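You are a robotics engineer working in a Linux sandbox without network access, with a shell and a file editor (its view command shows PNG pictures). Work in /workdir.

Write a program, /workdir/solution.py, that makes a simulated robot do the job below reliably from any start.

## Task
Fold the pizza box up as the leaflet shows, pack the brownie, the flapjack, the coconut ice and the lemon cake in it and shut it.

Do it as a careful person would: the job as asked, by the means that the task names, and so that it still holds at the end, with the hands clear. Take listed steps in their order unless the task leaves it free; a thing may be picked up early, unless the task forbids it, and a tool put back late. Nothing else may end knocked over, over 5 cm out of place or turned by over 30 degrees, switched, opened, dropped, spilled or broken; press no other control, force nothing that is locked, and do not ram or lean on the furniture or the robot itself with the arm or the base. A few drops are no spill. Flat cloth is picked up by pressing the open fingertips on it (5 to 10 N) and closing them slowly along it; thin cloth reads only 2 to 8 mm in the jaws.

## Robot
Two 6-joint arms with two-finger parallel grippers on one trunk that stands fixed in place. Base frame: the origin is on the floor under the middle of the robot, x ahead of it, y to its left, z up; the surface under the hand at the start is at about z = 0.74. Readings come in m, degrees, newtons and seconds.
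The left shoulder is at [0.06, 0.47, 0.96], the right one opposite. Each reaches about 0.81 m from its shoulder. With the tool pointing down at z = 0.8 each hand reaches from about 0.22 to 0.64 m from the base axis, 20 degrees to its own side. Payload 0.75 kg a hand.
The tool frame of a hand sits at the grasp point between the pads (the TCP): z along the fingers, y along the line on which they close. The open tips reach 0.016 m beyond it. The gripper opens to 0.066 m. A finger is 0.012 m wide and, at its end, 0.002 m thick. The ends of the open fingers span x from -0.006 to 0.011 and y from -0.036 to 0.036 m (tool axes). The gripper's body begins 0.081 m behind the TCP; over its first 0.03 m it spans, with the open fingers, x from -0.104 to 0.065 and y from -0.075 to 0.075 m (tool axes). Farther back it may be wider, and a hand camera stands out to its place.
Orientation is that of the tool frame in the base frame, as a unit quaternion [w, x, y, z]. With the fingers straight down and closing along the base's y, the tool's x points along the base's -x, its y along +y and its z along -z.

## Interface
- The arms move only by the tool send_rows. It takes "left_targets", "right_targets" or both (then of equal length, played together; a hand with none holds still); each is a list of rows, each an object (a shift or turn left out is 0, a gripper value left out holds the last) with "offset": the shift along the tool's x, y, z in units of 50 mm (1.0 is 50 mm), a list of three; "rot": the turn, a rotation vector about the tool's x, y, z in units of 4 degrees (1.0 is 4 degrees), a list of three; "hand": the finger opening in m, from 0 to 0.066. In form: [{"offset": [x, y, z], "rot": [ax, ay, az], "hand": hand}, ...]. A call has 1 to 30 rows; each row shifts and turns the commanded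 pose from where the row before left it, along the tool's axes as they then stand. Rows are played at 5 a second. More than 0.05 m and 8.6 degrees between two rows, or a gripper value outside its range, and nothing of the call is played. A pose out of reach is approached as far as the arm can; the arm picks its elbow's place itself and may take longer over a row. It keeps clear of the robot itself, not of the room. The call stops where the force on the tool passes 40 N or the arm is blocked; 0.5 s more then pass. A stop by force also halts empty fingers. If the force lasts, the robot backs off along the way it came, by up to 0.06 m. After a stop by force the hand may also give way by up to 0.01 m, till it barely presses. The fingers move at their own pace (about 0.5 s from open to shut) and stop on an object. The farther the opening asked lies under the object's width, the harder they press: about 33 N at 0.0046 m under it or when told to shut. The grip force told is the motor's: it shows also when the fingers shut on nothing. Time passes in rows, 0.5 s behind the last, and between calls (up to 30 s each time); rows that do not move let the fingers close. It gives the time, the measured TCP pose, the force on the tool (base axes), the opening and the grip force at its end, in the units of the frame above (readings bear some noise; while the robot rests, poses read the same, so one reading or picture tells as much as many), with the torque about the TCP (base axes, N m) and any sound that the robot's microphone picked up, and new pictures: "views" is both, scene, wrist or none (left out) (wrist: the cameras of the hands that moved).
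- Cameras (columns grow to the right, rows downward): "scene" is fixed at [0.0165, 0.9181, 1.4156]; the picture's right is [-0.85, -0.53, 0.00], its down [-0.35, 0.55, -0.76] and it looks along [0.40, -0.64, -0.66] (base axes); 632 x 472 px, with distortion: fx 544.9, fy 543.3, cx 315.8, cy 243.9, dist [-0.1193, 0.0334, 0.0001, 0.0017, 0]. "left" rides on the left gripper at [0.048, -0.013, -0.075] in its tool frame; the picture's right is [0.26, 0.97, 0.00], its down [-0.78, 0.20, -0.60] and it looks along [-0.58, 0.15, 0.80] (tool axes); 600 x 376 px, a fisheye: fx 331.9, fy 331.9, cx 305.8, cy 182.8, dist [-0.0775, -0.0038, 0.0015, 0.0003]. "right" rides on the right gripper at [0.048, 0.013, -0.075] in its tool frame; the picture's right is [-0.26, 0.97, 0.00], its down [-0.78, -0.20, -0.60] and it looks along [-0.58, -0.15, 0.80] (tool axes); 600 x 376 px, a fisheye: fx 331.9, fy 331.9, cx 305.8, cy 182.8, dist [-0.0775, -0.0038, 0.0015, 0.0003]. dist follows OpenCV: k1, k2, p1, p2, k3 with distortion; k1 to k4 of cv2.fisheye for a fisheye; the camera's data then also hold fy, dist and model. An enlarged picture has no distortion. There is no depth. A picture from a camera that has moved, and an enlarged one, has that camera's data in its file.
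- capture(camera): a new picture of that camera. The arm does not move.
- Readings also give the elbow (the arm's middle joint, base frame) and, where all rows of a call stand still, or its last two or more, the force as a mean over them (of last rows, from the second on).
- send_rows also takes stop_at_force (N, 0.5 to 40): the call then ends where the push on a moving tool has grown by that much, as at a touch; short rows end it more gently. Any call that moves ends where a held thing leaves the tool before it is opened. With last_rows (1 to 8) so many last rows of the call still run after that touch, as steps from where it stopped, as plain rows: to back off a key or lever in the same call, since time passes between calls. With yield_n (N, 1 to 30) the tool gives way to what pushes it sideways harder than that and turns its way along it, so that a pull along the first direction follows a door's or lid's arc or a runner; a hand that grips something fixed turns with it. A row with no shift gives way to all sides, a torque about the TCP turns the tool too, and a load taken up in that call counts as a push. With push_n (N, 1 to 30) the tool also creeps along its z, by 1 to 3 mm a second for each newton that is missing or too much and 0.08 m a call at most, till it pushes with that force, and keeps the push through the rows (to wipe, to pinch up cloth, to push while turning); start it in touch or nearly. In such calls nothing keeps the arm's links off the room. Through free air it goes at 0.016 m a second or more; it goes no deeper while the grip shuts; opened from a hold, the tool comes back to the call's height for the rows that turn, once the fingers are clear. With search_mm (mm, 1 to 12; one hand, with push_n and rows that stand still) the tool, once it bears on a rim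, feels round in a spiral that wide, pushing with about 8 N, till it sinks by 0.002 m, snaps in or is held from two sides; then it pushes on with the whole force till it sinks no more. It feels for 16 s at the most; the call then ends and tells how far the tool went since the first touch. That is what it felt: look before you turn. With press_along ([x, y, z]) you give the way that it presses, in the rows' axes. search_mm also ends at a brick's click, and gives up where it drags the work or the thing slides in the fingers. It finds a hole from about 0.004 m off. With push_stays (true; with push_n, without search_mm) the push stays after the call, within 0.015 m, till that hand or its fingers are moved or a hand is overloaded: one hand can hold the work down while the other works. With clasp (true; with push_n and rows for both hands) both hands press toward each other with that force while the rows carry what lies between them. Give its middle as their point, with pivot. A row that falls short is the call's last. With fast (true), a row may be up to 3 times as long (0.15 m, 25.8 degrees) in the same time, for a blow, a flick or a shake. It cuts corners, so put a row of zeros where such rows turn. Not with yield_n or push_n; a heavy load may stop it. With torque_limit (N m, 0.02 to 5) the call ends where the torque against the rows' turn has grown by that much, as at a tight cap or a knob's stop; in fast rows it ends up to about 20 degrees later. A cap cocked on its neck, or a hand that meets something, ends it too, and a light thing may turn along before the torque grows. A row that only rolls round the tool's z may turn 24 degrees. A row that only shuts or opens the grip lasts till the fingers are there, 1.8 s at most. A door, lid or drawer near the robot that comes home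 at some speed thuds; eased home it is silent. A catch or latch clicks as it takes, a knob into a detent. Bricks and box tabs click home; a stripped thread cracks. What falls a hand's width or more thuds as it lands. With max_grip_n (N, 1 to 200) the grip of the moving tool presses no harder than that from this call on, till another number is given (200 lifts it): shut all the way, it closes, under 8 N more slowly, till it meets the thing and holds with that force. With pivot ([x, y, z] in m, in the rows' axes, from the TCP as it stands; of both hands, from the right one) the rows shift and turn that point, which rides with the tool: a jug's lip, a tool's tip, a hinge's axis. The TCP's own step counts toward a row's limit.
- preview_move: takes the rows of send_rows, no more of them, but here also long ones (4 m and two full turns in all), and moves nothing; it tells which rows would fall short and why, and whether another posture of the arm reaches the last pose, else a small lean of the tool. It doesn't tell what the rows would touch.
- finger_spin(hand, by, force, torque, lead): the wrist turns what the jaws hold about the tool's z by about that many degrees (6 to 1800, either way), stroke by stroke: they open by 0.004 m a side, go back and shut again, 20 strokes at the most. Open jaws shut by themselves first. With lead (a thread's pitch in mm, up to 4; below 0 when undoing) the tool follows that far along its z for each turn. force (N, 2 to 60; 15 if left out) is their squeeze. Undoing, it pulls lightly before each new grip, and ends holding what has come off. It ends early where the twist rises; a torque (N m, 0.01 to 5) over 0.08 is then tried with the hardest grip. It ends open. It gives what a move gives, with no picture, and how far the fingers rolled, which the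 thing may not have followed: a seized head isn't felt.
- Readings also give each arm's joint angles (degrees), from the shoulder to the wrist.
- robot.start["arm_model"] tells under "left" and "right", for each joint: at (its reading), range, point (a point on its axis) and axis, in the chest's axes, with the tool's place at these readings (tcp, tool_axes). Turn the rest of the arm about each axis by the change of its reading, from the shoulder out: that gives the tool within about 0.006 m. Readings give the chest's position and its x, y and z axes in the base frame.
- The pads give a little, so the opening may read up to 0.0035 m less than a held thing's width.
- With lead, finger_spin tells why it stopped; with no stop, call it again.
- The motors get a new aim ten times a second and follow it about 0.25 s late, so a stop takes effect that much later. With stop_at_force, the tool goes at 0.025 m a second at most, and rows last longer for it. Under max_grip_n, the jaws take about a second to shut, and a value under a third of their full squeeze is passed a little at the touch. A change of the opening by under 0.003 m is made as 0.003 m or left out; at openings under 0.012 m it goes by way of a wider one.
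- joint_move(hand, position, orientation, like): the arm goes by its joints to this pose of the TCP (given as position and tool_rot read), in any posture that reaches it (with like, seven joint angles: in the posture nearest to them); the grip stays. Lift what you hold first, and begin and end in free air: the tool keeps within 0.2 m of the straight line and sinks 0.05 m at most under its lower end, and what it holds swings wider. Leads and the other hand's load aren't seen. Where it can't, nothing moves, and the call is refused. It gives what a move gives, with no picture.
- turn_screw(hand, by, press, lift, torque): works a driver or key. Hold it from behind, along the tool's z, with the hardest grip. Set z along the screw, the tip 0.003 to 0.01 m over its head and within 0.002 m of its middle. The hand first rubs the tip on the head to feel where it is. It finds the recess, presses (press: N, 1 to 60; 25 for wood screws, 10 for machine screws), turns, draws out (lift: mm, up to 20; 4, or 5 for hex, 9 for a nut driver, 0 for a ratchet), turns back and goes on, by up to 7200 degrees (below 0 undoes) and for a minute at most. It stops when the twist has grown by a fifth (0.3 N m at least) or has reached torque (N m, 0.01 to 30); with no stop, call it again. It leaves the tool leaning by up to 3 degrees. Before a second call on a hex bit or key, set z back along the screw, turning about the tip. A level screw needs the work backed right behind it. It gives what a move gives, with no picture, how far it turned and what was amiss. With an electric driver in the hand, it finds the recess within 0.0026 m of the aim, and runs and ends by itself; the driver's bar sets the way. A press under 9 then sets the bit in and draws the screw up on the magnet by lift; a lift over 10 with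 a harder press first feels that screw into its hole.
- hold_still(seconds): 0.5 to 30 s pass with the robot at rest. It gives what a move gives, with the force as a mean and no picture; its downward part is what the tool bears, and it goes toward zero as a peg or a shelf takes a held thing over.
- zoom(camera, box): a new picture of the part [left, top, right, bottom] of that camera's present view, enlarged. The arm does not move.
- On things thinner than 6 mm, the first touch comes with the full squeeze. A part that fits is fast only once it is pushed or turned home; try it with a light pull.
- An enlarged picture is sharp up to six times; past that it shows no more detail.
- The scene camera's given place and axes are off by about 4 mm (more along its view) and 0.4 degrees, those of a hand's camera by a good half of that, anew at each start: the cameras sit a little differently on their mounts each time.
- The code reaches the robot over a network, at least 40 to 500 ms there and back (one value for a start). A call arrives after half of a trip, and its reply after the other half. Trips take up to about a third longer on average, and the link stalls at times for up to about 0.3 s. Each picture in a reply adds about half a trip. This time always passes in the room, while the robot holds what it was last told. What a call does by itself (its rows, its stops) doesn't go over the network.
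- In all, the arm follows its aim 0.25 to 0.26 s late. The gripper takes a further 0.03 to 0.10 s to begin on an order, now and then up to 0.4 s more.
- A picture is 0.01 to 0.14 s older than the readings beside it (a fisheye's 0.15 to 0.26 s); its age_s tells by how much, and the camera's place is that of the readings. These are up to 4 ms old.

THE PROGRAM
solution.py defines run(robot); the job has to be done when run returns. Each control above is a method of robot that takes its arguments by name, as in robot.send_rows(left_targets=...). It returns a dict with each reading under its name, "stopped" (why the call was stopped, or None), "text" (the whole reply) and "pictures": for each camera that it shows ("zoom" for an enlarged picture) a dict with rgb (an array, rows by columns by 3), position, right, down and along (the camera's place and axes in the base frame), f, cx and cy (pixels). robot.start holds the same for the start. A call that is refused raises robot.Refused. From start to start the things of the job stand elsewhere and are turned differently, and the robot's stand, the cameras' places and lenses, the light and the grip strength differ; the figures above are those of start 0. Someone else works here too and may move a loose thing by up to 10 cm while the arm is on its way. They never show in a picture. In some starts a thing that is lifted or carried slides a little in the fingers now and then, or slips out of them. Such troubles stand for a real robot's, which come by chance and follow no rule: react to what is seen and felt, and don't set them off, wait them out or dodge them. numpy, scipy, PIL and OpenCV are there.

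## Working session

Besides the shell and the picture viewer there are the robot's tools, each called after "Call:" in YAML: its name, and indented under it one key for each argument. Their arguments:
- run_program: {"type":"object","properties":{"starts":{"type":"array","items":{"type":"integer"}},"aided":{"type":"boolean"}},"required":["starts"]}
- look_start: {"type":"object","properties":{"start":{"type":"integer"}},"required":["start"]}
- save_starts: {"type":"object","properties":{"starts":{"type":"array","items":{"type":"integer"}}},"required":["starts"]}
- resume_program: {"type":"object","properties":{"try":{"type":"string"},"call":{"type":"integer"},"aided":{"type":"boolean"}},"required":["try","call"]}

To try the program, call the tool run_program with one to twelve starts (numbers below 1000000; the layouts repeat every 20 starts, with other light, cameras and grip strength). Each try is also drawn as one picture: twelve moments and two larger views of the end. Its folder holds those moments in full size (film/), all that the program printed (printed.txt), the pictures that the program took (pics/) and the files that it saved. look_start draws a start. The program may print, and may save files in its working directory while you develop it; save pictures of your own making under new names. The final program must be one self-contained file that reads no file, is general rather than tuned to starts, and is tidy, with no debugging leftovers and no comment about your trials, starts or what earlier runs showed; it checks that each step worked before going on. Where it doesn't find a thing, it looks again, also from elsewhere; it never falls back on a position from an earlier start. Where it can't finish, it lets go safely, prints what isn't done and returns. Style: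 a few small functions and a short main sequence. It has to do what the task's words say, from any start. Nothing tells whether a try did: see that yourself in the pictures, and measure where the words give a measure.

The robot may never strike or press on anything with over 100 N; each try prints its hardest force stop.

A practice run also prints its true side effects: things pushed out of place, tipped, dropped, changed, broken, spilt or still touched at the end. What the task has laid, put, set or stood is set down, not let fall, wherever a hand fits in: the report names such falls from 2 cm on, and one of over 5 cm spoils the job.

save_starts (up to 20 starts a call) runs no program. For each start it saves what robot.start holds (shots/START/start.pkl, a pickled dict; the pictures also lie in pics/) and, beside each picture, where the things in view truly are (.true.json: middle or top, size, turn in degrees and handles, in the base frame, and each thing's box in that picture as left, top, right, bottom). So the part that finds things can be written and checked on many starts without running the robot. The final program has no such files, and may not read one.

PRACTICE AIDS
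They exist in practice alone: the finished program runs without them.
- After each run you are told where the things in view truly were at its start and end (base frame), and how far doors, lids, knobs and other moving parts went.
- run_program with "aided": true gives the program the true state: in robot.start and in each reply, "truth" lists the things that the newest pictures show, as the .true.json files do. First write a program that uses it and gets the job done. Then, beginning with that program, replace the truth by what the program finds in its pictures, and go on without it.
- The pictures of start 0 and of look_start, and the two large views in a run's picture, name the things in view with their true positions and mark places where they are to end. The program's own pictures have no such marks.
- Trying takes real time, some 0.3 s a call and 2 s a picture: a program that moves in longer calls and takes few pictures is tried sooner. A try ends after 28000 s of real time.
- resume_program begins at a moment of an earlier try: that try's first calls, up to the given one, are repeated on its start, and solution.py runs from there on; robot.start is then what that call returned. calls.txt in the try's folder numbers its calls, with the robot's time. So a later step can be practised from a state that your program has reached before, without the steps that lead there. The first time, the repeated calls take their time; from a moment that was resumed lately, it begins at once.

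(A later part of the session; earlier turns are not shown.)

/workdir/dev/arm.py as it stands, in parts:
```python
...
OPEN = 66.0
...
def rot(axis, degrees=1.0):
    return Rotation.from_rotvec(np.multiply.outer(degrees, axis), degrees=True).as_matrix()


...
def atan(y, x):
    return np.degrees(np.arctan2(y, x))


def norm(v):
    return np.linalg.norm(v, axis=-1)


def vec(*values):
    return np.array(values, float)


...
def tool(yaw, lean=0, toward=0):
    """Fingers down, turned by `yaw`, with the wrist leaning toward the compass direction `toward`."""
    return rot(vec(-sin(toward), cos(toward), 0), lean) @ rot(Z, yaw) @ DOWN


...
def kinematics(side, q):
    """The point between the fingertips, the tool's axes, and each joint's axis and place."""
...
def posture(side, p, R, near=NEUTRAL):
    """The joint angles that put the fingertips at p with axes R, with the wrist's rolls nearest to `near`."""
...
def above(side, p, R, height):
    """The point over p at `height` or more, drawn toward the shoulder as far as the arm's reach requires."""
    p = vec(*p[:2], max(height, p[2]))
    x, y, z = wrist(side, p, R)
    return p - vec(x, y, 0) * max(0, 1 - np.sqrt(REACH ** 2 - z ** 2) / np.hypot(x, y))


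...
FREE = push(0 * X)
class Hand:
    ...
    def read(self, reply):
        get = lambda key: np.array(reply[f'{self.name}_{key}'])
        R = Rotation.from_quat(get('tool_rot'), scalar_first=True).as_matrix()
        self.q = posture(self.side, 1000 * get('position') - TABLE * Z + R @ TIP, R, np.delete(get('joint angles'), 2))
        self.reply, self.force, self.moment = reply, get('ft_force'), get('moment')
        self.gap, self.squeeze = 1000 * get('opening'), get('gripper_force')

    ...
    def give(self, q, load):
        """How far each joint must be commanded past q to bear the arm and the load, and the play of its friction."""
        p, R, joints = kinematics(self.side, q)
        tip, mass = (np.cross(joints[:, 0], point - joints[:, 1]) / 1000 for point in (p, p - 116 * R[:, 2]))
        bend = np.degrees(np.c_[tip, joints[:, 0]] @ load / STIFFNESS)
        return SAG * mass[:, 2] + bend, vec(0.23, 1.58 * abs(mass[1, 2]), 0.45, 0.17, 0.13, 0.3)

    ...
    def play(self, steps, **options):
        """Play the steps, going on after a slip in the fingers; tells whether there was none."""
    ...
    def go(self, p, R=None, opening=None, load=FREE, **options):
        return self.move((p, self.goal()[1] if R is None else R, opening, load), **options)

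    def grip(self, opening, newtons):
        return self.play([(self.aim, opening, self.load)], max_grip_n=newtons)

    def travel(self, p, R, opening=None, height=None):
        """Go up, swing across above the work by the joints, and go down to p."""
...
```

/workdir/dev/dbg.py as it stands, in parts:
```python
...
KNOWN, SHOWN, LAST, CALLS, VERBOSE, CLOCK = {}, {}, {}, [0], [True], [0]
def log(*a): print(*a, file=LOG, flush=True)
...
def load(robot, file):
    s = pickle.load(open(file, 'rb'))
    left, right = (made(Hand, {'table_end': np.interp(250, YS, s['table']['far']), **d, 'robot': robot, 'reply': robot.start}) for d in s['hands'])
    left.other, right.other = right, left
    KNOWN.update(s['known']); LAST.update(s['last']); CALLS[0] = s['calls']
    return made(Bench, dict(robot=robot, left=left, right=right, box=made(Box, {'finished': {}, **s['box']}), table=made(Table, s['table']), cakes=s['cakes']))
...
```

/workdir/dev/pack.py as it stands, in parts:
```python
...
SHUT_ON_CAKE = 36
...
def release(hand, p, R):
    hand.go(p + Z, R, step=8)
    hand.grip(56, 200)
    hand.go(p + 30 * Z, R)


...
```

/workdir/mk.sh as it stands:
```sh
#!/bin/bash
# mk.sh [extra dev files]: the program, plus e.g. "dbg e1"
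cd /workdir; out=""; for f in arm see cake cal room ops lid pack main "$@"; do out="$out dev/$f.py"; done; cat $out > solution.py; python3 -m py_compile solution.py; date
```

```bash
cd /workdir && sed -n '/^--- shut/,$p' runs/076_start213/log.txt | cut -c1-150 | sed -n '14,70p'; cat tmp/g1.py
```

```text
r#953 @298,-67,135 e-1,3,2 F2,2,0 M4,-3 a0,-2 g0.0/24 B=91 [318,54,-9]
l#954 @320,82,80 e0,-1,3 F-2,2,1 M5,1 a-2,1 g0.0/26 lid=67
r#955 @303,-35,163 e1,3,2 F-2,-3,-1 M-5,2 a-1,2 g50.0/0
r#956 @303,-35,163 e1,3,2 F-2,-2,-2 M6,3 a-4,1 g50.0/0
  seen 957 [318,54,-9] e7,2,1 n77,0 F=90 T=78 I=101 B=91 lid=67 fl=52(+4) NS=89 nw=93 nf=90 nb=97 FS=89 fw=90 ff=90 fb=97
r#958 @311,-37,109 e3,2,1 F1,2,2 M-1,0 a-3,0 g50.0/0
r#959 @311,-37,109 e2,1,2 F2,3,0 M0,-2 a0,-1 g50.0/0
r#960 @311,-37,109 e1,0,1 F3,4,-2 M-5,5 a0,0 g50.0/0
r#961 @313,-22,99 e-2,0,0 F-2,-2,0 M6,-4 a-1,-1 g53.0/0 B=88 lid=73 fb=94 [319,59,-9]
l#962 @344,190,32 e0,0,1 F1,-1,2 M-1,2 a0,1 g0.0/26 nb=94
l#963 @339,150,32 e1,3,1 F-2,4,2 M-1,5 a0,3 g0.0/26 B=91 lid=70 [319,58,-9]
r#964 @314,-17,96 e-4,2,1 F2,2,0 M-1,6 a0,-4 g43.0/0 fl=62
r#965 @315,-9,92 e-3,-1,-1 F-2,-5,1 M2,-1 a-2,0 g43.2/0 fl=70 [320,58,-9]
r#966 @316,-1,89 e-3,-1,0 F-2,-4,2 M-3,-2 a-2,0 g46.5/1 fl=86 [320,57,-9]
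r#967 @317,4,88 e-3,-1,0 F-3,-6,0 M-1,-1 a-2,1 g46.5/1 fl=95
r#968 @317,4,79 e-3,0,0 F0,-1,2 M-11,5 a-1,-1 g49.8/0 lid=74
r#969 @317,4,72 e-3,0,1 F0,-2,2 M-5,3 a0,0 g50.0/2 B=88 lid=78 fl=96 [320,57,-10]
r#970 @317,5,65 e-3,0,0 F0,-3,3 M-5,1 a0,2 g53.2/2 lid=82 fl=94
r#971 @315,-9,68 e-2,1,0 F2,2,-1 M0,-4 a-1,-2 g50.3/0 fl=92 [319,56,-10]
r#972 @313,-23,69 e-2,0,0 F1,4,-1 M-2,5 a1,0 g44.7/0
r#973 @311,-39,64 e-2,-1,1 F2,3,-1 M-3,3 a0,-1 g38.7/0 nb=90 lid=85 fb=90 [319,53,-10]
r#974 @310,-41,51 e-2,-3,-1 F0,-1,0 M4,-4 a-4,-1 g44.7/0
r#975 @311,-40,44 e-3,-5,-3 F-3,-6,2 M-2,4 a-9,3 g47.3/0 lid=88 fl=90 [319,54,-10]
r#976 @311,-37,38 e-2,-6,-2 F-3,-7,3 M4,9 a-8,2 g50.5/0 fl=95 [321,56,-10]
l#977 @347,210,72 e0,1,1 F3,-2,-1 M1,-4 a-1,2 g0.0/25 fl=93 [322,60,-10]
l#978 @280,410,270 e1,3,3 F2,1,0 M1,-5 a-3,-3 g66.0/0 [322,61,-10]
r#979 @311,-40,144 e-2,-1,0 F-1,0,-2 M-2,0 a0,0 g47.0/0 fl=90 [321,59,-10]
r#980 @280,-410,210 e2,1,4 F1,0,0 M0,1 a-2,-1 g66.0/0
l#981 @342,175,271 e-1,0,1 F-2,2,0 M-4,-4 a2,1 g66.0/0
l#982 @342,175,271 e-1,0,1 F-2,2,-1 M-3,-3 a2,1 g66.0/0
  seen 983 [321,59,-10] e-3,5,1 n193,0 F=90 T=78 I=101 B=87 lid=89(-4) fl=90(-32) NS=89 nw=92 nf=90 nb=89(+8) FS=89 fw=90 ff=90 fb=89(+8)
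l#984 @337,182,125 e2,2,1 F1,-1,1 M-1,1 a2,0 g66.0/0
l#985 @337,182,125 e2,3,0 F-1,-1,1 M3,3 a2,0 g66.0/0
  seen 986 [321,59,-10] e-1,5,1 n153,0 F=90 T=78 I=101 B=87 lid=89 fl=90(-32) NS=89 nw=92 nf=90 nb=89(+8) FS=89 fw=90 ff=90 fb=89(+8)
CKPT shut_lid 986 t1645
l#987 @280,410,270 e1,1,2 F1,0,1 M-5,-1 a-1,-3 g66.0/0
import glob,re
for d in sorted(glob.glob('/workdir/runs/07[25]_start*')):
    t=open(d+'/log.txt').read().split('--- pack')
    if len(t)<2: continue
    L=t[1].split('--- shut')[0].split('\n'); out=[]; name=''
    for i,l in enumerate(L):
        m=re.match(r'  cake (\w+) seen',l)
        if m: name=m[1]
        if re.match(r'[lr]#\d+ @\S+,19 .* g[345]',l) and re.search(r'g6',L[i-1]):
            g=[re.search(r' g(\S+)',x)[1] for x in L[i:i+8] if re.match(r'[lr]#',x)]
            out.append(name+' '+' '.join(g[:3]))
    print(d[-12:],' | '.join(out))
```

```bash
cd /workdir && sed -n '/^--- pack/,/^--- shut/p' runs/076_start215/log.txt | cut -c1-170 | sed -n '86,120p'; sed -i 's/07\[25\]/07[256]/' tmp/g1.py; python3 tmp/g1.py; grep -h -i "broken\|dent\|fall" runs/0[67]*/report.txt runs/0[67]*/*.txt 2>/dev/null | head; ls runs/076_start215 | grep -v view
```

```text
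l#983 @333,172,218 e0,-1,0 F-1,2,0 M2,4 a-1,3 g66.1/0
l#984 @333,172,218 e0,-1,0 F-2,1,0 M1,1 a-1,3 g66.1/0
  seen 985 [302,117,-23] e7,0,0 n100,0 F=90 T=77 I=102 B=38 fl=52(+9) NS=89 nw=85(+8) nf=90 nb=96 FS=89 fw=94 ff=90 fb=97
l#986 @333,172,218 e0,-1,0 F-1,2,-1 M4,1 a-1,2 g66.1/0
l#987 @333,172,218 e0,-1,0 F-1,2,0 M3,3 a-3,2 g66.1/0
  seen 988 [302,117,-23] e8,-1,0 n97,0 F=90 T=77 I=102 B=38 fl=52(+9) NS=89 nw=85(+8) nf=90 nb=96 FS=89 fw=94 ff=90 fb=97
  room 14 5 ['left',24,0]
l#989 @348,-78,218 e-2,-1,-2 F-2,5,-1 M7,4 a0,3 g66.1/0
l#990 @348,-78,47 e-2,-1,1 F0,-1,1 M6,1 a-1,2 g66.1/0
l#991 @348,-78,47 e-1,-1,1 F0,0,1 M5,7 a-1,2 g66.1/0
  cake coco seen 992 345,-78,19,45 e7,-1,-2
l#993 @345,-78,47 e-1,-1,1 F2,-5,0 M-1,1 a2,1 g66.1/0
l#994 @345,-78,19 e-1,0,-2 F0,0,1 M6,0 a0,2 g66.1/0
l#995 @345,-78,19 e-1,2,-4 F0,0,4 M4,-1 a1,4 g43.5/6
l#996 @345,-78,19 e-1,2,-5 F1,-3,2 M5,-4 a0,3 g40.0/11
  STOP 997 stopped in row 12 (left hand): the held thing left the tool; the commanded pose is now the
  STOP 999 stopped in row 8 (left hand): the held thing left the tool; the commanded pose is now the 
l#1001 @292,157,78 e0,-1,-2 F1,-3,-1 M-6,-1 a0,2 g36.8/0
l#1001 @292,157,78 e0,-1,-2 F1,-3,-1 M-6,-1 a0,2 g36.8/0
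l#1001 @292,157,78 e0,-1,-2 F1,-3,-1 M-6,-1 a0,2 g36.8/0
l#1002 @292,157,15 e0,1,-1 F0,0,1 M-3,2 a0,0 g36.8/0
l#1003 @292,157,15 e0,1,-2 F0,0,1 M-7,2 a3,-1 g55.7/0
l#1004 @292,157,44 e1,-1,-2 F0,-1,-1 M-6,-7 a3,0 g55.7/0
l#1005 @278,125,84 e-1,-1,-1 F1,0,-1 M-4,-3 a1,2 g65.8/0
l#1006 @278,125,84 e-1,-2,0 F0,0,-2 M-2,-3 a1,2 g65.8/0
  cake coco UNSEEN 1007 292,157,14,-23 e-1,69,25
l#1008 @334,171,218 e0,-1,0 F3,-2,0 M5,3 a2,1 g65.8/0
l#1009 @334,171,218 e0,-1,0 F2,-3,0 M6,1 a1,1 g65.8/0
  seen 1010 [302,117,-23] e7,-1,0 n110,0 F=90 T=77 I=102 B=38 fl=52(+9) NS=89 nw=85(+8) nf=90 nb=96 FS=89 fw=94 ff=90 fb=97
l#1011 @333,171,217 e0,0,0 F2,-2,1 M3,2 a-1,-1 g65.8/0
l#1012 @333,171,217 e0,0,0 F2,-2,0 M2,2 a-1,-1 g65.8/0
  seen 1013 [302,117,-23] e7,-1,0 n112,0 F=90 T=77 I=102 B=38 fl=52(+9) NS=89 nw=85(+8) nf=90 nb=96 FS=89 fw=94 ff=90 fb=97
  room 14 6 ['left',24,0]
l#1014 @410,-20,217 e-1,-1,1 F-2,4,0 M5,5 a3,-1 g65.8/0
l#1015 @410,-20,47 e0,-2,2 F-1,0,2 M2,-1 a0,1 g65.8/0
072_start160 brow 42.5/6 41.8/4 41.4/3 | flap 42.5/5 42.2/4 42.2/3 | coco 42.5/5 42.2/3 41.8/3 | lemo 42.5/4 42.2/2 42.2/3
072_start161 brow 42.8/2 42.6/3 42.6/2 | flap 44.4/5 42.0/2 42.0/3 | coco 43.1/2 42.9/2 42.1/2 | lemo 44.5/5 42.5/4 42.0/3
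072_start162 brow 42.6/4 42.2/3 42.2/2 | flap 43.9/0 41.4/3 41.4/4 | coco 43.3/8 41.4/3 41.4/3 | lemo 41.6/4 41.4/4 41.4/3
072_start163 brow 42.3/5 41.6/2 41.6/3 | flap 42.8/3 42.6/2 39.6/5 | coco 42.5/6 41.6/3 41.6/3 | lemo 42.5/6 41.6/3 41.6/3
072_start165 brow 42.7/5 42.0/2 42.0/2 | flap 43.3/6 41.9/3 41.9/2 | coco 44.0/8 42.3/3 41.7/3 | lemo 42.6/5 41.9/2 41.7/3
072_start166 brow 42.9/4 42.3/3 42.3/2 | flap 43.5/6 42.3/3 42.3/2 | coco 42.9/4 39.6/5 39.6/5 | lemo 43.2/8 41.7/4 41.4/2
072_start172 brow 43.7/6 39.4/1 39.1/5 | flap 44.2/1 41.8/3 41.8/2 | coco 44.4/6 40.3/2 40.6/4 | lemo 42.7/6 40.8/4 40.8/4
072_start175 brow 43.2/4 38.7/2 39.8/4 | flap 43.4/7 42.3/3 42.1/3 | coco 43.3/8 41.7/3 41.6/3 | lemo 42.6/3 42.3/3 42.3/2
072_start177 brow 43.5/8 41.8/3 41.6/3 | flap 44.3/8 42.4/2 41.3/3 | coco 43.5/6 42.4/3 39.4/5 | lemo 42.4/3 42.1/2 42.1/4
072_start178 brow 44.0/8 42.2/3 42.2/2 | flap 42.8/4 42.2/3 42.2/3 | coco 43.1/5 42.5/2 42.2/2 | lemo 44.0/7 40.6/10 40.9/4
072_start179 brow 43.3/5 42.4/2 39.4/6 | flap 42.8/4 42.4/3 42.3/3 | coco 42.9/4 42.3/3 42.3/2 | lemo 43.3/3 41.3/3 41.3/4
075_start201 brow 43.0/2 42.0/3 42.0/3 | flap 44.9/6 42.0/3 42.0/2 | coco 44.1/5 42.2/4 42.0/4 | lemo 44.9/6 42.8/2 42.0/3
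075_start204 brow 43.7/5 39.9/4 39.9/5 | flap 43.7/3 42.6/3 39.5/5 | coco 42.8/3 42.4/3 41.8/3 | lemo 43.7/9 41.8/3 41.8/3
075_start208 brow 43.0/3 43.0/2 42.7/2 | flap 42.7/3 42.7/3 42.5/2 | coco 44.4/6 42.7/2 42.7/2 | lemo 42.7/4 42.5/2 42.2/2
075_start209 brow 43.6/6 42.5/2 39.6/5 | flap 44.3/8 38.5/10 38.9/5 | coco 42.5/5 41.8/3 41.8/3 | lemo 43.6/6 42.5/3 42.1/2
075_start210 brow 41.2/3 41.2/4 41.2/3 | flap 43.9/6 39.1/10 40.0/4 | coco 41.5/4 41.6/3 41.6/3 | lemo 43.2/5 42.5/2 39.8/5
075_start211 brow 44.4/5 42.3/3 42.3/3 | flap 43.2/3 42.3/2 42.3/3 | coco 42.6/3 42.3/2 42.3/2 | lemo 42.9/2 42.0/3 42.0/2
075_start212 brow 43.5/8 41.8/3 41.8/3 | flap 42.9/7 41.6/3 41.6/3 | coco 43.5/6 41.6/3 41.3/2 | lemo 44.3/8 42.4/2 42.4/2
075_start213 brow 43.7/4 38.5/1 37.7/4 | flap 42.5/5 41.8/3 41.8/3 | coco 43.7/8 42.3/2 42.3/3 | lemo 43.7/5 39.8/4 39.8/5
075_start214 brow 43.7/5 41.7/3 41.7/3 | flap 43.7/6 41.7/3 41.7/3 | coco 45.1/1 42.6/2 42.6/3 | lemo 44.0/6 40.0/5 40.0/5
075_start215 brow 44.1/6 38.6/10 39.4/5 | flap 42.9/4 42.3/3 42.3/2 | coco 42.6/6 41.5/3 41.5/3 | lemo 42.6/5 42.3/2 42.0/3
076_start179 brow 43.3/4 39.4/6 39.4/5 | flap 42.9/4 41.7/3 41.7/3 | coco 43.7/6 42.1/3 42.1/3 | lemo 43.9/6 39.4/1 40.0/5
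076_start204 brow 44.1/8 41.4/4 41.4/3 | flap 44.7/1 41.8/3 41.8/3 | coco 42.6/5 41.8/3 41.8/3 | lemo 44.1/8 42.4/2 42.2/3
076_start207 brow 44.3/8 39.1/6 39.3/5 | flap 42.9/7 41.6/3 41.6/3 | coco 43.1/7 41.6/3 41.6/3 | lemo 43.3/6 42.2/3 42.2/2
076_start213 brow 44.0/7 42.5/2 42.5/3 | flap 43.0/5 42.3/3 42.3/3 | coco 43.5/6 42.3/2 42.3/2 | lemo 43.0/6 41.8/3 41.8/4
076_start215 brow 42.6/5 42.0/3 42.0/3 | flap 43.5/6 39.7/16 39.7/5 | coco 43.5/6 40.0/11 36.8/0 | lemo 42.6/6 39.4/6 39.4/5
076_start216 brow 43.5/6 42.3/2 42.3/3 | flap 46.4/2 41.3/3 41.3/3 | coco 44.2/7 39.6/5 39.6/5 | lemo 42.6/6 41.7/3 41.7/3
076_start220 brow 43.0/6 42.0/3 42.0/3 | flap 42.6/5 41.8/3 41.8/3 | coco 43.0/6 40.6/4 40.6/4 | lemo 42.2/4 41.8/3 41.6/3
076_start221 brow 42.6/3 42.4/3 42.2/2 | flap 43.2/2 42.2/3 42.2/2 | coco 44.8/6 42.6/4 42.0/2 | lemo 44.4/5 42.4/2 42.4/2
076_start222 brow 44.2/7 39.4/6 39.4/5 | flap 44.2/7 39.7/4 39.7/5 | coco 43.5/5 42.2/3 42.2/2 | lemo 43.5/6 42.2/3 42.2/2
076_start223 brow 43.0/2 42.7/2 41.9/3 | flap 45.1/6 42.2/3 42.2/2 | coco 43.0/3 42.8/3 41.9/2 | lemo 44.9/6 42.7/2 42.0/3
076_start225 brow 43.6/6 42.2/2 42.2/3 | flap 43.6/6 42.2/3 42.2/3 | coco 44.8/2 41.6/3 41.6/3 | lemo 42.8/3 42.8/3 40.0/4
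076_start226 brow 44.9/6 42.9/2 42.1/2 | flap 44.5/6 42.5/3 42.5/2 | coco 43.3/4 42.5/3 42.5/2 | lemo 44.9/6 42.5/2 42.1/3
calls.txt
ck_fold_ears.pkl
ck_fold_front.pkl
ck_fold_lid.pkl
ck_fold_sides.pkl
ck_lock_front.pkl
ck_pack.pkl
ck_raise_lid.pkl
ck_shut_lid.pkl
ck_survey.pkl
data.pkl
film
film.png
log.txt
pics
printed.txt
solution.py
```

```bash
cd /workdir && sed -n '993,1004p' runs/076_start215/calls.txt | cut -c1-420; grep -c "held thing" runs/07[0-6]_start*/log.txt | grep -v ":0" | tr '\n' ' '; for d in runs/0{69,70,71,72,73,74,75,76}_start*; do sed -n '/^--- pack/,/^--- shut/p' $d/log.txt | grep -H --label=$d "held thing" | cut -c1-110; done
```

```text
993 1586.4 s send_rows
994 1587.6 s send_rows
995 1589.7 s send_rows
996 1591.3 s send_rows
997 1594.7 s send_rows
998 1595.5 s joint_move
999 1597.8 s send_rows
1000 1598.7 s joint_move
1001 1599.7 s send_rows
1002 1601.9 s send_rows
1003 1603.2 s send_rows
1004 1604.0 s send_rows
runs/070_start103/log.txt:2 runs/070_start118/log.txt:3 runs/070_start122/log.txt:2 runs/070_start125/log.txt:3 runs/070_start127/log.txt:5 runs/070_start130/log.txt:2 runs/070_start132/log.txt:4 runs/070_start133/log.txt:3 runs/070_start135/log.txt:3 runs/070_start136/log.txt:5 runs/070_start137/log.txt:2 runs/070_start139/log.txt:1 runs/071_start140/log.txt:4 runs/071_start141/log.txt:1 runs/071_start144/log.txt:2 runs/071_start145/log.txt:6 runs/071_start146/log.txt:5 runs/071_start147/log.txt:4 runs/071_start148/log.txt:2 runs/071_start149/log.txt:6 runs/071_start151/log.txt:5 runs/071_start154/log.txt:6 runs/071_start156/log.txt:4 runs/071_start159/log.txt:1 runs/072_start160/log.txt:1 runs/072_start161/log.txt:2 runs/072_start162/log.txt:2 runs/072_start163/log.txt:2 runs/072_start165/log.txt:1 runs/072_start166/log.txt:2 runs/072_start172/log.txt:7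 runs/072_start174/log.txt:4 runs/072_start175/log.txt:1 runs/072_start177/log.txt:2 runs/072_start178/log.txt:3 runs/072_start179/log.txt:2 runs/073_start174/log.txt:1 runs/074_start180/log.txt:2 runs/074_start183/log.txt:4 runs/074_start184/log.txt:5 runs/074_start186/log.txt:2 runs/074_start187/log.txt:2 runs/074_start191/log.txt:3 runs/074_start194/log.txt:3 runs/074_start196/log.txt:2 runs/075_start201/log.txt:3 runs/075_start207/log.txt:1 runs/075_start208/log.txt:1 runs/075_start209/log.txt:5 runs/075_start210/log.txt:4 runs/075_start211/log.txt:6 runs/075_start212/log.txt:2 runs/075_start213/log.txt:1 runs/075_start214/log.txt:4 runs/075_start215/log.txt:1 runs/075_start216/log.txt:1 runs/076_start179/log.txt:6 runs/076_start204/log.txt:3 runs/076_start207/log.txt:7 runs/076_start213/log.txt:1 runs/076_start215/log.txt:7 runs/076_start216/log.txt:4 runs/076_start220/log.txt:1 runs/076_start221/log.txt:3 runs/076_start222/log.txt:5 runs/076_start223/log.txt:2 runs/076_start225/log.txt:4 runs/076_start226/log.txt:2 runs/071_start146:  STOP 875 stopped in row 2 (left hand): the held thing left the tool; the commanded pose is
runs/076_start215:  STOP 997 stopped in row 12 (left hand): the held thing left the tool; the commanded pose i
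runs/076_start215:  STOP 999 stopped in row 8 (left hand): the held thing left the tool; the commanded pose is
```

```bash
cd /workdir && grep -n -B7 -A12 "STOP 875" runs/071_start146/log.txt | cut -c1-150; python3 - <<'E'
import pickle,glob
for n in (992,1007,1016,1032):
    for f in glob.glob(f'/workdir/runs/076_start215/view{n:04d}.pkl'):
        d=pickle.load(open(f,'rb'))
        print(n,d['truth'].get('coconut ice'))
E
```

```text
1014-l#868 @347,105,42 e2,0,0 F2,-2,2 M3,-4 a-1,-1 g66.1/0
1015-l#869 @347,105,42 e-1,0,0 F3,-5,-2 M2,0 a-1,1 g66.1/0
1016-l#870 @347,105,42 e-1,-1,0 F4,-4,-2 M0,0 a-1,1 g66.1/0
1017-  cake flap seen 871 347,103,14,88 e-14,19,0
1018-l#872 @347,103,42 e0,0,1 F3,-4,-1 M1,-1 a1,-3 g66.1/0
1019-l#873 @347,103,14 e5,-1,12 F-2,2,3 M-3,3 a-1,-14 g66.1/0
1020-l#874 @347,103,14 e-2,1,-2 F0,-1,3 M-5,5 a4,-1 g40.6/3 [378,126,-2]
1021:  STOP 875 stopped in row 2 (left hand): the held thing left the tool; the commanded pose is now the 
1022-l#877 @347,103,14 e0,0,0 F0,-1,-2 M0,8 a0,1 g31.4/14
1023-l#877 @347,103,14 e0,0,0 F0,-1,-2 M0,8 a0,1 g31.4/14
1024-l#878 @347,103,14 e1,-1,0 F0,-2,0 M-5,2 a-2,-1 g36.1/2
1025-l#879 @347,103,14 e0,0,2 F-1,1,-1 M0,-3 a0,0 g64.1/0
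1026-l#880 @347,97,125 e0,1,-1 F0,-1,-2 M-5,1 a0,1 g64.1/0
1027-l#881 @280,410,270 e0,-1,2 F2,0,1 M4,2 a-1,-4 g64.1/0
1028-l#882 @387,189,215 e-1,0,0 F-3,3,-1 M5,-1 a0,2 g64.1/0
1029-l#883 @387,189,215 e0,0,-1 F-3,2,-1 M2,-2 a-1,2 g64.1/0
1030-  seen 884 [378,126,-2] e1,-1,0 n95,0 F=90 T=77 I=102 B=37 fl=53(+5) NS=88 nw=86 nf=90 nb=97 FS=89 fw=91(-4) ff=90 fb=97
1031-  room 16 82 ['left',24,0]
1032-l#885 @347,103,215 e0,2,-1 F-4,5,-1 M-2,-5 a1,1 g64.1/0
1033-l#886 @347,103,42 e0,-4,9 F0,0,9 M-26,-4 a-8,-3 g64.1/0
992 {'name': 'coconut ice', 'centre': [0.338, -0.077, 0.759], 'size': [0.048, 0.048, 0.022], 'yaw': -133.0, 'tilt': 0, 'foot_top_z': [0.748, 0.769]}
1007 {'name': 'coconut ice', 'centre': [0.293, 0.088, 0.775], 'size': [0.048, 0.048, 0.022], 'yaw': -48.0, 'tilt': 0, 'foot_top_z': [0.764, 0.786]}
1032 {'name': 'coconut ice', 'centre': [0.293, 0.087, 0.775], 'size': [0.048, 0.048, 0.022], 'yaw': -48.0, 'tilt': 0, 'foot_top_z': [0.764, 0.786]}
```

```bash
cd /workdir && cat tmp/lib.py | head -50; cat > tmp/c1.py <<'E'
from lib import *
import pickle
d=pickle.load(open('/workdir/runs/076_start215/view0992.pkl','rb')); e=pickle.load(open('/workdir/runs/076_start215/view1007.pkl','rb'))
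off=d['offsets']
p0,R0,_=kinematics(1,d['q']+off); p1,R1,_=kinematics(1,e['q']+off)
print(p0,atan(R0[1,1],R0[0,1]),p1,atan(R1[1,1],R1[0,1]))
y0=atan(R0[1,1],R0[0,1])-90; y1=atan(R1[1,1],R1[0,1])-90
Ra,Rb=tool(y0,24,y0+180),tool(y1,24,y1+180)
a,b=posture(1,vec(345,-78,78),Ra),posture(1,vec(292,157,78),Rb)
print(a,b)
corners=np.array([(x,y,-11) for x in(-24,24) for y in (-24,24)])@rot(Z,y0).T@Ra
for q in np.linspace(a,b,12):
    p,R,_=kinematics(1,q); p=above(1,p,R,78); print(p.round(),(p+corners@R.T)[:,2].min().round(),np.degrees(np.arccos((R@Ra.T)[2,2])).round())
E
cd tmp && python3 c1.py
```

```text
import sys,glob,pickle,os,json
for f in ('arm','see','cake','cal','room','ops','lid','pack','main'): exec(open(f'/workdir/dev/{f}.py').read())
sys.path.insert(0,'/workdir/tmp'); from viz import sheet
np.set_printoptions(suppress=True, linewidth=200, precision=1)
def made(cls, d):
    o = cls.__new__(cls); vars(o).update(d); return o
def table_end(f):
    try: s=pickle.load(open(os.path.dirname(f)+'/ck_survey.pkl','rb'))
    except Exception: return 1000
    return np.interp(s['box']['place'][1],YS,s['table']['far'])
def loadview(f,hands=None):
    d=pickle.load(open(f,'rb')); h=made(Hand,{'gains':np.ones(3),'table_end':table_end(f),**d,'side':1 if d['name']=='left' else -1})
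    if hands: h=hands[h.side<0]; h.q=d['q']
    v=View(d['picture'],h); b=d['truth'].get('pizza box')
    t=Box([b['centre'][0]*1000,b['centre'][1]*1000,b['yaw']],{**dict.fromkeys(NAMES,0.0),**d['known']}) if b else None
    return v,t,d
def loadbench(f):
    s=pickle.load(open(f,'rb')); L,R=(made(Hand,{'gains':np.ones(3),'table_end':table_end(f),**d}) for d in s['hands'])
    L.other,R.other=R,L
    return made(Bench,dict(left=L,right=R,box=made(Box,{'outcomes':[],'finished':{},**s['box']}),table=made(Table,s['table']),cakes=s['cakes']))
def ints(v): return ','.join(f'{round(x)}' for x in v)
SH={'near side': 'NS', 'far side': 'FS', 'near front ear': 'nf', 'far front ear': 'ff', 'near back ear': 'nb', 'far back ear': 'fb', 'front': 'F', 'top': 'T', 'inner': 'I','back': 'B', 'lid': 'lid', 'near wing': 'nw', 'far wing': 'fw', 'flap': 'fl', 'floor': ''}

def survey_of(run,n):
    d=f'/workdir/runs/{run}_start{n}'; b=loadbench(d+'/ck_survey.pkl'); calls=pickle.load(open(d+'/ck_survey.pkl','rb'))['calls']
    V=[loadview(f,(b.left,b.right))[0] for f in sorted(glob.glob(d+'/view*')) if int(f[-8:-4])<=calls]
    if run=='059':
        for v in V[:16]: v.develop(); v.balance()
        for v in V: v.develop()
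    return b,V
def cloud(gap):
    B=lambda x0,x1,y0,y1,z0,z1: np.stack(np.meshgrid(*[np.linspace(a,b,int(abs(b-a)/8)+2) for a,b in ((x0,x1),(y0,y1),(z0,z1))]),-1).reshape(-1,3)
    P=[B(-22,18,-75,75,-114,-88),B(40,64,-28,28,-110,-86),B(-115,-30,-24,24,-154,-105),B(-35,35,-35,35,-260,-114)]
    for z in np.arange(0,88,8): 
        w=min(28,6+.344*z); P+=[B(-w,w,s*gap/2,s*(gap/2+2+min(26,.445*z)),-z,-z) for s in (1,-1)]
    return np.concatenate(P)
def apart(a,b):
    from scipy.spatial import cKDTree
    return cKDTree(a[0]+cloud(a[2] or 0)@a[1].T).query(b[0]+cloud(b[2] or 0)@b[1].T)[0].min()
[346.6 -78.7  47.5] 47.97573220302459 [277.2 123.7  83.1] 156.56799696207958
[ 65.7  46.3  64.7 -12.8  47.5  30.6] [ 63.2  28.8  97.6 -19.4  70.6 139. ]
[345. -78.  78.] 67.0 nan
[341. -58.  78.] 65.0 3.0
[338. -38.  78.] 64.0 6.0
[333. -17.  78.] 63.0 8.0
[329.   3.  78.] 63.0 9.0
[324.  25.  78.] 63.0 10.0
[320.  46.  78.] 63.0 10.0
[314.  68.  78.] 63.0 9.0
[309.  90.  78.] 63.0 8.0
[304. 112.  78.] 64.0 6.0
[298. 135.  78.] 65.0 3.0
[292. 157.  78.] 67.0 nan/workdir/tmp/c1.py:13: RuntimeWarning: invalid value encountered in arccos
  p,R,_=kinematics(1,q); p=above(1,p,R,78); print(p.round(),(p+corners@R.T)[:,2].min().round(),np.degrees(np.arccos((R@Ra.T)[2,2])).round())
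```

```bash
cd /workdir && cat > dev/e2.py <<'E'

def revive(bench, hand, p, R):
    for h in (bench.left, bench.right):
        h.read(bench.robot.start)
    D = pickle.load(open('/workdir/runs/076_start215/data.pkl', 'rb'))
    sent = min((d for d in D if d[0] == hand.name and abs(d[5] - hand.gap) < 1), key=lambda d: norm(d[2] - hand.q))[1]
    hand.aim = hand.target = posture(hand.side, p, R) - hand.offsets
    hand.sent, hand.load, hand.trim, hand.opening = sent, FREE, np.zeros(6), OPEN
    hand.lead = sent - hand.aim - hand.give(hand.aim, FREE)[0]
    log('lead', hand.lead)

def coco(bench):
    r = bench.robot.capture(camera='left'); bench.robot.capture(camera='scene'); log('   coco', LAST.get('coconut ice'))

def expA(bench):
    hand = bench.left
    p, R = vec(345, -78, 19), tool(-45, 24, 135)
    revive(bench, hand, p, R)
    hand.grip(SHUT_ON_CAKE, 4)
    hand.play([(hand.aim, None, FREE)] * 2)
    old = hand.sync
    def sync():
        log('   text', hand.reply['text'][:700]); coco(bench); old()
    hand.sync = sync
    hand.travel(vec(292, 157, 78), tool(67, 24, 247), height=78)
    coco(bench)
    release(hand, vec(292, 157, 14), tool(67, 24, 247))
    coco(bench)
E
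echo "076 raise_lid expA" > dev/resume.txt; ./mk.sh dbg e1 e2
```

```text
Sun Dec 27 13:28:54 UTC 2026
```

Call:
resume_program:
  try: "076_start215"
  call: 994
  aided: true

```text
start 215: the program ran to its end; ended at 1607 s after 14 calls; force stops 2, the hardest at 42 N; side effects: none; picture: runs/077_start215/film.png
truly, at the start (base frame, m): pizza box middle [0.295, 0.323, 0.741], turned -2.0 degrees; brownie middle [0.407, -0.15, 0.759], turned -137.0 degrees; pizza box inside top [0.295, 0.325, 0.743], turned -2.0 degrees; flapjack middle [0.469, -0.091, 0.759], turned -136.0 degrees; coconut ice middle [0.338, -0.077, 0.759], turned -133.0 degrees; lemon cake middle [0.401, -0.018, 0.759], turned -137.0 degrees; pizza box right side middle [0.407, 0.32, 0.741], turned to 0.0 degrees (shut 90.0, open 0.0); pizza box right back ear middle [0.41, 0.437, 0.741], turned to 0.0 degrees (shut 90.0, open 0.0); pizza box back wall middle [0.298, 0.44, 0.741], turned to -0.0 degrees (shut 90.0, open 0.0); pizza box right front ear middle [0.404, 0.203, 0.741], turned to -0.0 degrees (shut 90.0, open 0.0); pizza box front wall middle [0.292, 0.206, 0.741], turned to -0.0 degrees (shut 90.0, open 0.0); leaflet middle [0.628, 0.344, 0.873], turned -98.0 degrees; pizza box wall top middle [0.291, 0.177, 0.741], turned to -0.0 degrees (shut 90.0, open 0.0); pizza box left side middle [0.183, 0.326, 0.741], turned to 0.0 degrees (shut 90.0, open 0.0); pizza box inner wall middle [0.29, 0.149, 0.741], turned to 0.0 degrees (shut 90.0, open 0.0); pizza box right lid wing middle [0.403, 0.553, 0.741], turned to 0.0 degrees (shut 90.0, open 0.0)
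truly, at the end (base frame, m): pizza box middle [0.302, 0.117, 0.741], turned -23.0 degrees; brownie middle [0.257, 0.099, 0.754], turned 157.0 degrees; pizza box inside top [0.302, 0.118, 0.743], turned -23.0 degrees; flapjack middle [0.318, 0.07, 0.754], turned 157.0 degrees; coconut ice middle [0.284, 0.161, 0.754], turned -23.0 degrees; lemon cake middle [0.401, -0.018, 0.759], turned -137.0 degrees; pizza box lid flap middle [0.408, 0.365, 0.897], turned to 52.4 degrees (shut 90.0, open 0.0); pizza box left lid wing middle [0.3, 0.326, 0.843], turned to 84.7 degrees (shut 90.0, open 0.0); pizza box lid middle [0.381, 0.302, 0.825], turned to -0.8 degrees (shut 90.0, open 0.0); pizza box right lid wing middle [0.452, 0.261, 0.843], turned to 93.7 degrees (shut 90.0, open 0.0); feeding bottle middle [0.44, -0.58, 0.793], turned -90.0 degrees; pizza box left back ear middle [0.281, 0.218, 0.767], turned to 96.4 degrees (shut 90.0, open 0.0); pizza box back wall middle [0.346, 0.22, 0.757], turned to 37.7 degrees (shut 90.0, open 0.0); feeding bottle middle [0.44, -0.67, 0.793], turned -110.0 degrees; pizza box left side middle [0.222, 0.151, 0.767], turned to 89.3 degrees (shut 90.0, open 0.0); pizza box right back ear middle [0.389, 0.172, 0.768], turned to 96.6 degrees (shut 90.0, open 0.0)
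truly, parts that move: pizza box right side turns from 90 (shut) to 0 (open) degrees: 0 at the start, 0 to 136.9 on the way, 88.7 at the end; pizza box right back ear turns from 90 (shut) to 0 (open) degrees: 0 at the start, -4.9 to 163.2 on the way, 96.6 at the end; pizza box back wall turns from 90 (shut) to 0 (open) degrees: -0 at the start, -1.1 to 38.9 on the way, 37.7 at the end; pizza box right front ear turns from 90 (shut) to 0 (open) degrees: -0 at the start, -4.9 to 139.3 on the way, 89.6 at the end; pizza box front wall turns from 90 (shut) to 0 (open) degrees: -0 at the start, -1.1 to 93.3 on the way, 89.6 at the end; pizza box wall top turns from 90 (shut) to 0 (open) degrees: -0 at the start, -0.3 to 80 on the way, 77.2 at the end; pizza box left side turns from 90 (shut) to 0 (open) degrees: 0 at the start, 0 to 139.1 on the way, 89.3 at the end; pizza box inner wall turns from 90 (shut) to 0 (open) degrees: 0 at the start, 0 to 147 on the way, 101.8 at the end
```

```bash
cd /workdir; cut -c1-900 runs/077_start215/log.txt
```

```text
--- expA
lead [-0.2  0.9  0.4 -0.2 -0.1  0.3]
  MOVED brownie [0.407, -0.15, 0.759] [0.257, 0.099, 0.754] 157.0 0
  MOVED flapjack [0.469, -0.091, 0.759] [0.318, 0.07, 0.754] 157.0 0
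l#906 @345,-78,19 e-1,1,-4 F0,1,5 M5,0 a1,4 g43.5/5 ff=90 F=90 T=77 I=102 FS=89 nf=90 NS=89 fb=97 B=38 fw=94 nb=96 nw=85 fl=52 [302,117,-23]
l#907 @345,-78,19 e-1,1,-5 F1,-2,2 M3,-6 a0,3 g38.6/11
l#908 @292,157,78 e-1,-1,-1 F2,-3,-2 M-7,4 a2,4 g41.8/2
   coco {'name': 'coconut ice', 'centre': [0.284, 0.16, 0.819], 'size': [0.048, 0.048, 0.022], 'yaw': -23.0, 'tilt': 2, 'foot_top_z': [0.808, 0.831]}
  MOVED coconut ice [0.284, 0.16, 0.819] [0.284, 0.162, 0.757] -23.0 2
l#911 @292,157,15 e-1,2,-1 F-2,1,0 M2,4 a2,1 g41.8/2
l#912 @292,157,15 e-1,2,-1 F-1,0,1 M0,-1 a2,1 g55.7/0
l#913 @292,157,44 e1,0,-2 F0,1,-2 M-3,-4 a3,3 g55.7/0
   coco {'name': 'coconut ice', 'centre': [0.284, 0.161, 0.754], 'size': [0.048, 0.048, 0.022], 'yaw': -23.0, 'tilt': 0, 'foot_top_z': [0.743, 0.764]}
TROUBLE AttributeError("Can't get local object 'expA.<locals>.sync'") Traceback (most recent call last):
  File "solution.py", line 1712, in run
    save(name, bench)
    ~~~~^^^^^^^^^^^^^
  File "solution.py", line 1689, in save
    pickle.dump(state, open(f'ck_{name}.pkl', 'wb')); log('CKPT', name, CALLS[0], f't{CLOCK[0]:.0f}')
    ~~~~~~~~~~~^^^^^^^^^^^^^^^^^^^^^^^^^^^^^^^^^^^^^
AttributeError: Can't get local object 'expA.<locals>.sync'

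l#916 @293,157,42 e0,0,0 F-1,3,1 M4,1 a-2,1 g55.7/0
l#917 @293,157,42 e0,-1,-1 F-2,4,1 M-4,-2 a-1,1 g65.8/0
l#918 @291,151,125 e-1,0,0 F0,0,-1 M-4,-3 a-1,3 g65.8/0
l#919 @280,410,270 e1,0,-1 F1,-2,0 M7,7 a0,0 g65.8/0
```

```bash
cd /workdir && grep -c "cake .* UNSEEN" runs/0{69,70,71,72,73,74,75,76}_start*/log.txt | grep -v ":0" | tr '\n' ' '; cat >> dev/e2.py <<'E'

def expB(bench):
    hand = bench.left
    p, R = vec(345, -78, 19), tool(-45, 24, 135)
    revive(bench, hand, p, R)
    for c, n, ramp in ((42, 200, 1), (42, 200, 5), (41, 200, 1), (41, 200, 5), (40, 200, 5), (40, 200, 1), (41, 8, 1), (40, 8, 1), (41, 200, 3), (40.5, 200, 3), (41, 200, 3), (40.5, 200, 3)):
        out = []
        hand.play([(hand.aim, g, FREE) for g in np.linspace(hand.opening, c, ramp + 1)[1:]], max_grip_n=n); out.append((hand.gap, hand.squeeze))
        hand.play([(hand.aim, None, FREE)] * 2); out.append((hand.gap, hand.squeeze))
        hand.go(p + 30 * Z, R); out.append((hand.gap, hand.squeeze))
        hand.go(p + Z, R, step=8); out.append((hand.gap, hand.squeeze))
        hand.grip(OPEN, 200)
        hand.go(p + 30 * Z, R)
        hand.play([(hand.aim, g, FREE) for g in np.linspace(hand.opening, c, ramp + 1)[1:]], max_grip_n=n); out.append((hand.gap, hand.squeeze))
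        hand.play([(hand.aim, None, FREE)] * 2); out.append((hand.gap, hand.squeeze))
        hand.grip(OPEN, 200)
        hand.go(p, R, step=12)
        log('RES', c, n, ramp, ' '.join(f'{a:.1f}/{b:.1f}' for a, b in out))
    hand.go(p + 60 * Z, R)
    coco(bench)
E
echo "076 raise_lid expB" > dev/resume.txt; ./mk.sh dbg e1 e2
```

```text
runs/069_start101/log.txt:1 runs/069_start114/log.txt:6 runs/070_start125/log.txt:5 runs/070_start132/log.txt:3 runs/070_start139/log.txt:32 runs/071_start141/log.txt:8 runs/071_start146/log.txt:3 runs/071_start148/log.txt:1 runs/075_start213/log.txt:1 runs/076_start215/log.txt:1 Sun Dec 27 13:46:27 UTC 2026
```

Call:
resume_program:
  try: "076_start215"
  call: 994
  aided: true

```text
start 215: the program ran to its end; ended at 1760 s after 145 calls; force stops 0; side effects: pz coconut broken; picture: runs/078_start215/film.png
truly, at the start (base frame, m): pizza box middle [0.295, 0.323, 0.741], turned -2.0 degrees; brownie middle [0.407, -0.15, 0.759], turned -137.0 degrees; pizza box inside top [0.295, 0.325, 0.743], turned -2.0 degrees; flapjack middle [0.469, -0.091, 0.759], turned -136.0 degrees; coconut ice middle [0.338, -0.077, 0.759], turned -133.0 degrees; lemon cake middle [0.401, -0.018, 0.759], turned -137.0 degrees; pizza box right side middle [0.407, 0.32, 0.741], turned to 0.0 degrees (shut 90.0, open 0.0); pizza box right back ear middle [0.41, 0.437, 0.741], turned to 0.0 degrees (shut 90.0, open 0.0); pizza box back wall middle [0.298, 0.44, 0.741], turned to -0.0 degrees (shut 90.0, open 0.0); pizza box right front ear middle [0.404, 0.203, 0.741], turned to -0.0 degrees (shut 90.0, open 0.0); pizza box front wall middle [0.292, 0.206, 0.741], turned to -0.0 degrees (shut 90.0, open 0.0); leaflet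 middle [0.628, 0.344, 0.873], turned -98.0 degrees; pizza box wall top middle [0.291, 0.177, 0.741], turned to -0.0 degrees (shut 90.0, open 0.0); pizza box left side middle [0.183, 0.326, 0.741], turned to 0.0 degrees (shut 90.0, open 0.0); pizza box inner wall middle [0.29, 0.149, 0.741], turned to 0.0 degrees (shut 90.0, open 0.0); pizza box right lid wing middle [0.403, 0.553, 0.741], turned to 0.0 degrees (shut 90.0, open 0.0)
truly, at the end (base frame, m): pizza box middle [0.302, 0.117, 0.741], turned -23.0 degrees; brownie middle [0.257, 0.099, 0.754], turned 157.0 degrees; pizza box inside top [0.302, 0.118, 0.743], turned -23.0 degrees; flapjack middle [0.318, 0.07, 0.754], turned 157.0 degrees; coconut ice middle [0.34, -0.08, 0.759], turned -135.0 degrees; lemon cake middle [0.401, -0.018, 0.759], turned -137.0 degrees; pizza box lid flap middle [0.408, 0.365, 0.898], turned to 52.4 degrees (shut 90.0, open 0.0); pizza box left lid wing middle [0.3, 0.326, 0.843], turned to 84.7 degrees (shut 90.0, open 0.0); pizza box lid middle [0.381, 0.302, 0.825], turned to -0.8 degrees (shut 90.0, open 0.0); pizza box right lid wing middle [0.452, 0.261, 0.843], turned to 93.7 degrees (shut 90.0, open 0.0); feeding bottle middle [0.44, -0.58, 0.793], turned -90.0 degrees; pizza box left back ear middle [0.281, 0.218, 0.767], turned to 96.4 degrees (shut 90.0, open 0.0); pizza box back wall middle [0.346, 0.22, 0.757], turned to 37.7 degrees (shut 90.0, open 0.0); feeding bottle middle [0.44, -0.67, 0.793], turned -110.0 degrees; pizza box left side middle [0.222, 0.151, 0.767], turned to 89.3 degrees (shut 90.0, open 0.0); pizza box right back ear middle [0.389, 0.172, 0.768], turned to 96.6 degrees (shut 90.0, open 0.0)
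truly, parts that move: pizza box right side turns from 90 (shut) to 0 (open) degrees: 0 at the start, 0 to 88.7 on the way, 88.7 at the end; pizza box right back ear turns from 90 (shut) to 0 (open) degrees: 0 at the start, 0 to 96.6 on the way, 96.6 at the end; pizza box back wall turns from 90 (shut) to 0 (open) degrees: -0 at the start, -0 to 37.7 on the way, 37.7 at the end; pizza box right front ear turns from 90 (shut) to 0 (open) degrees: -0 at the start, -0 to -0 on the way, -0 at the end; pizza box front wall turns from 90 (shut) to 0 (open) degrees: -0 at the start, -0 to 89.6 on the way, 89.6 at the end; pizza box wall top turns from 90 (shut) to 0 (open) degrees: -0 at the start, -0 to 77.2 on the way, 77.2 at the end; pizza box left side turns from 90 (shut) to 0 (open) degrees: 0 at the start, 0 to 89.3 on the way, 89.3 at the end; pizza box inner wall turns from 90 (shut) to 0 (open) degrees: 0 at the start, 0 to 101.8 on the way, 101.8 at the end
```

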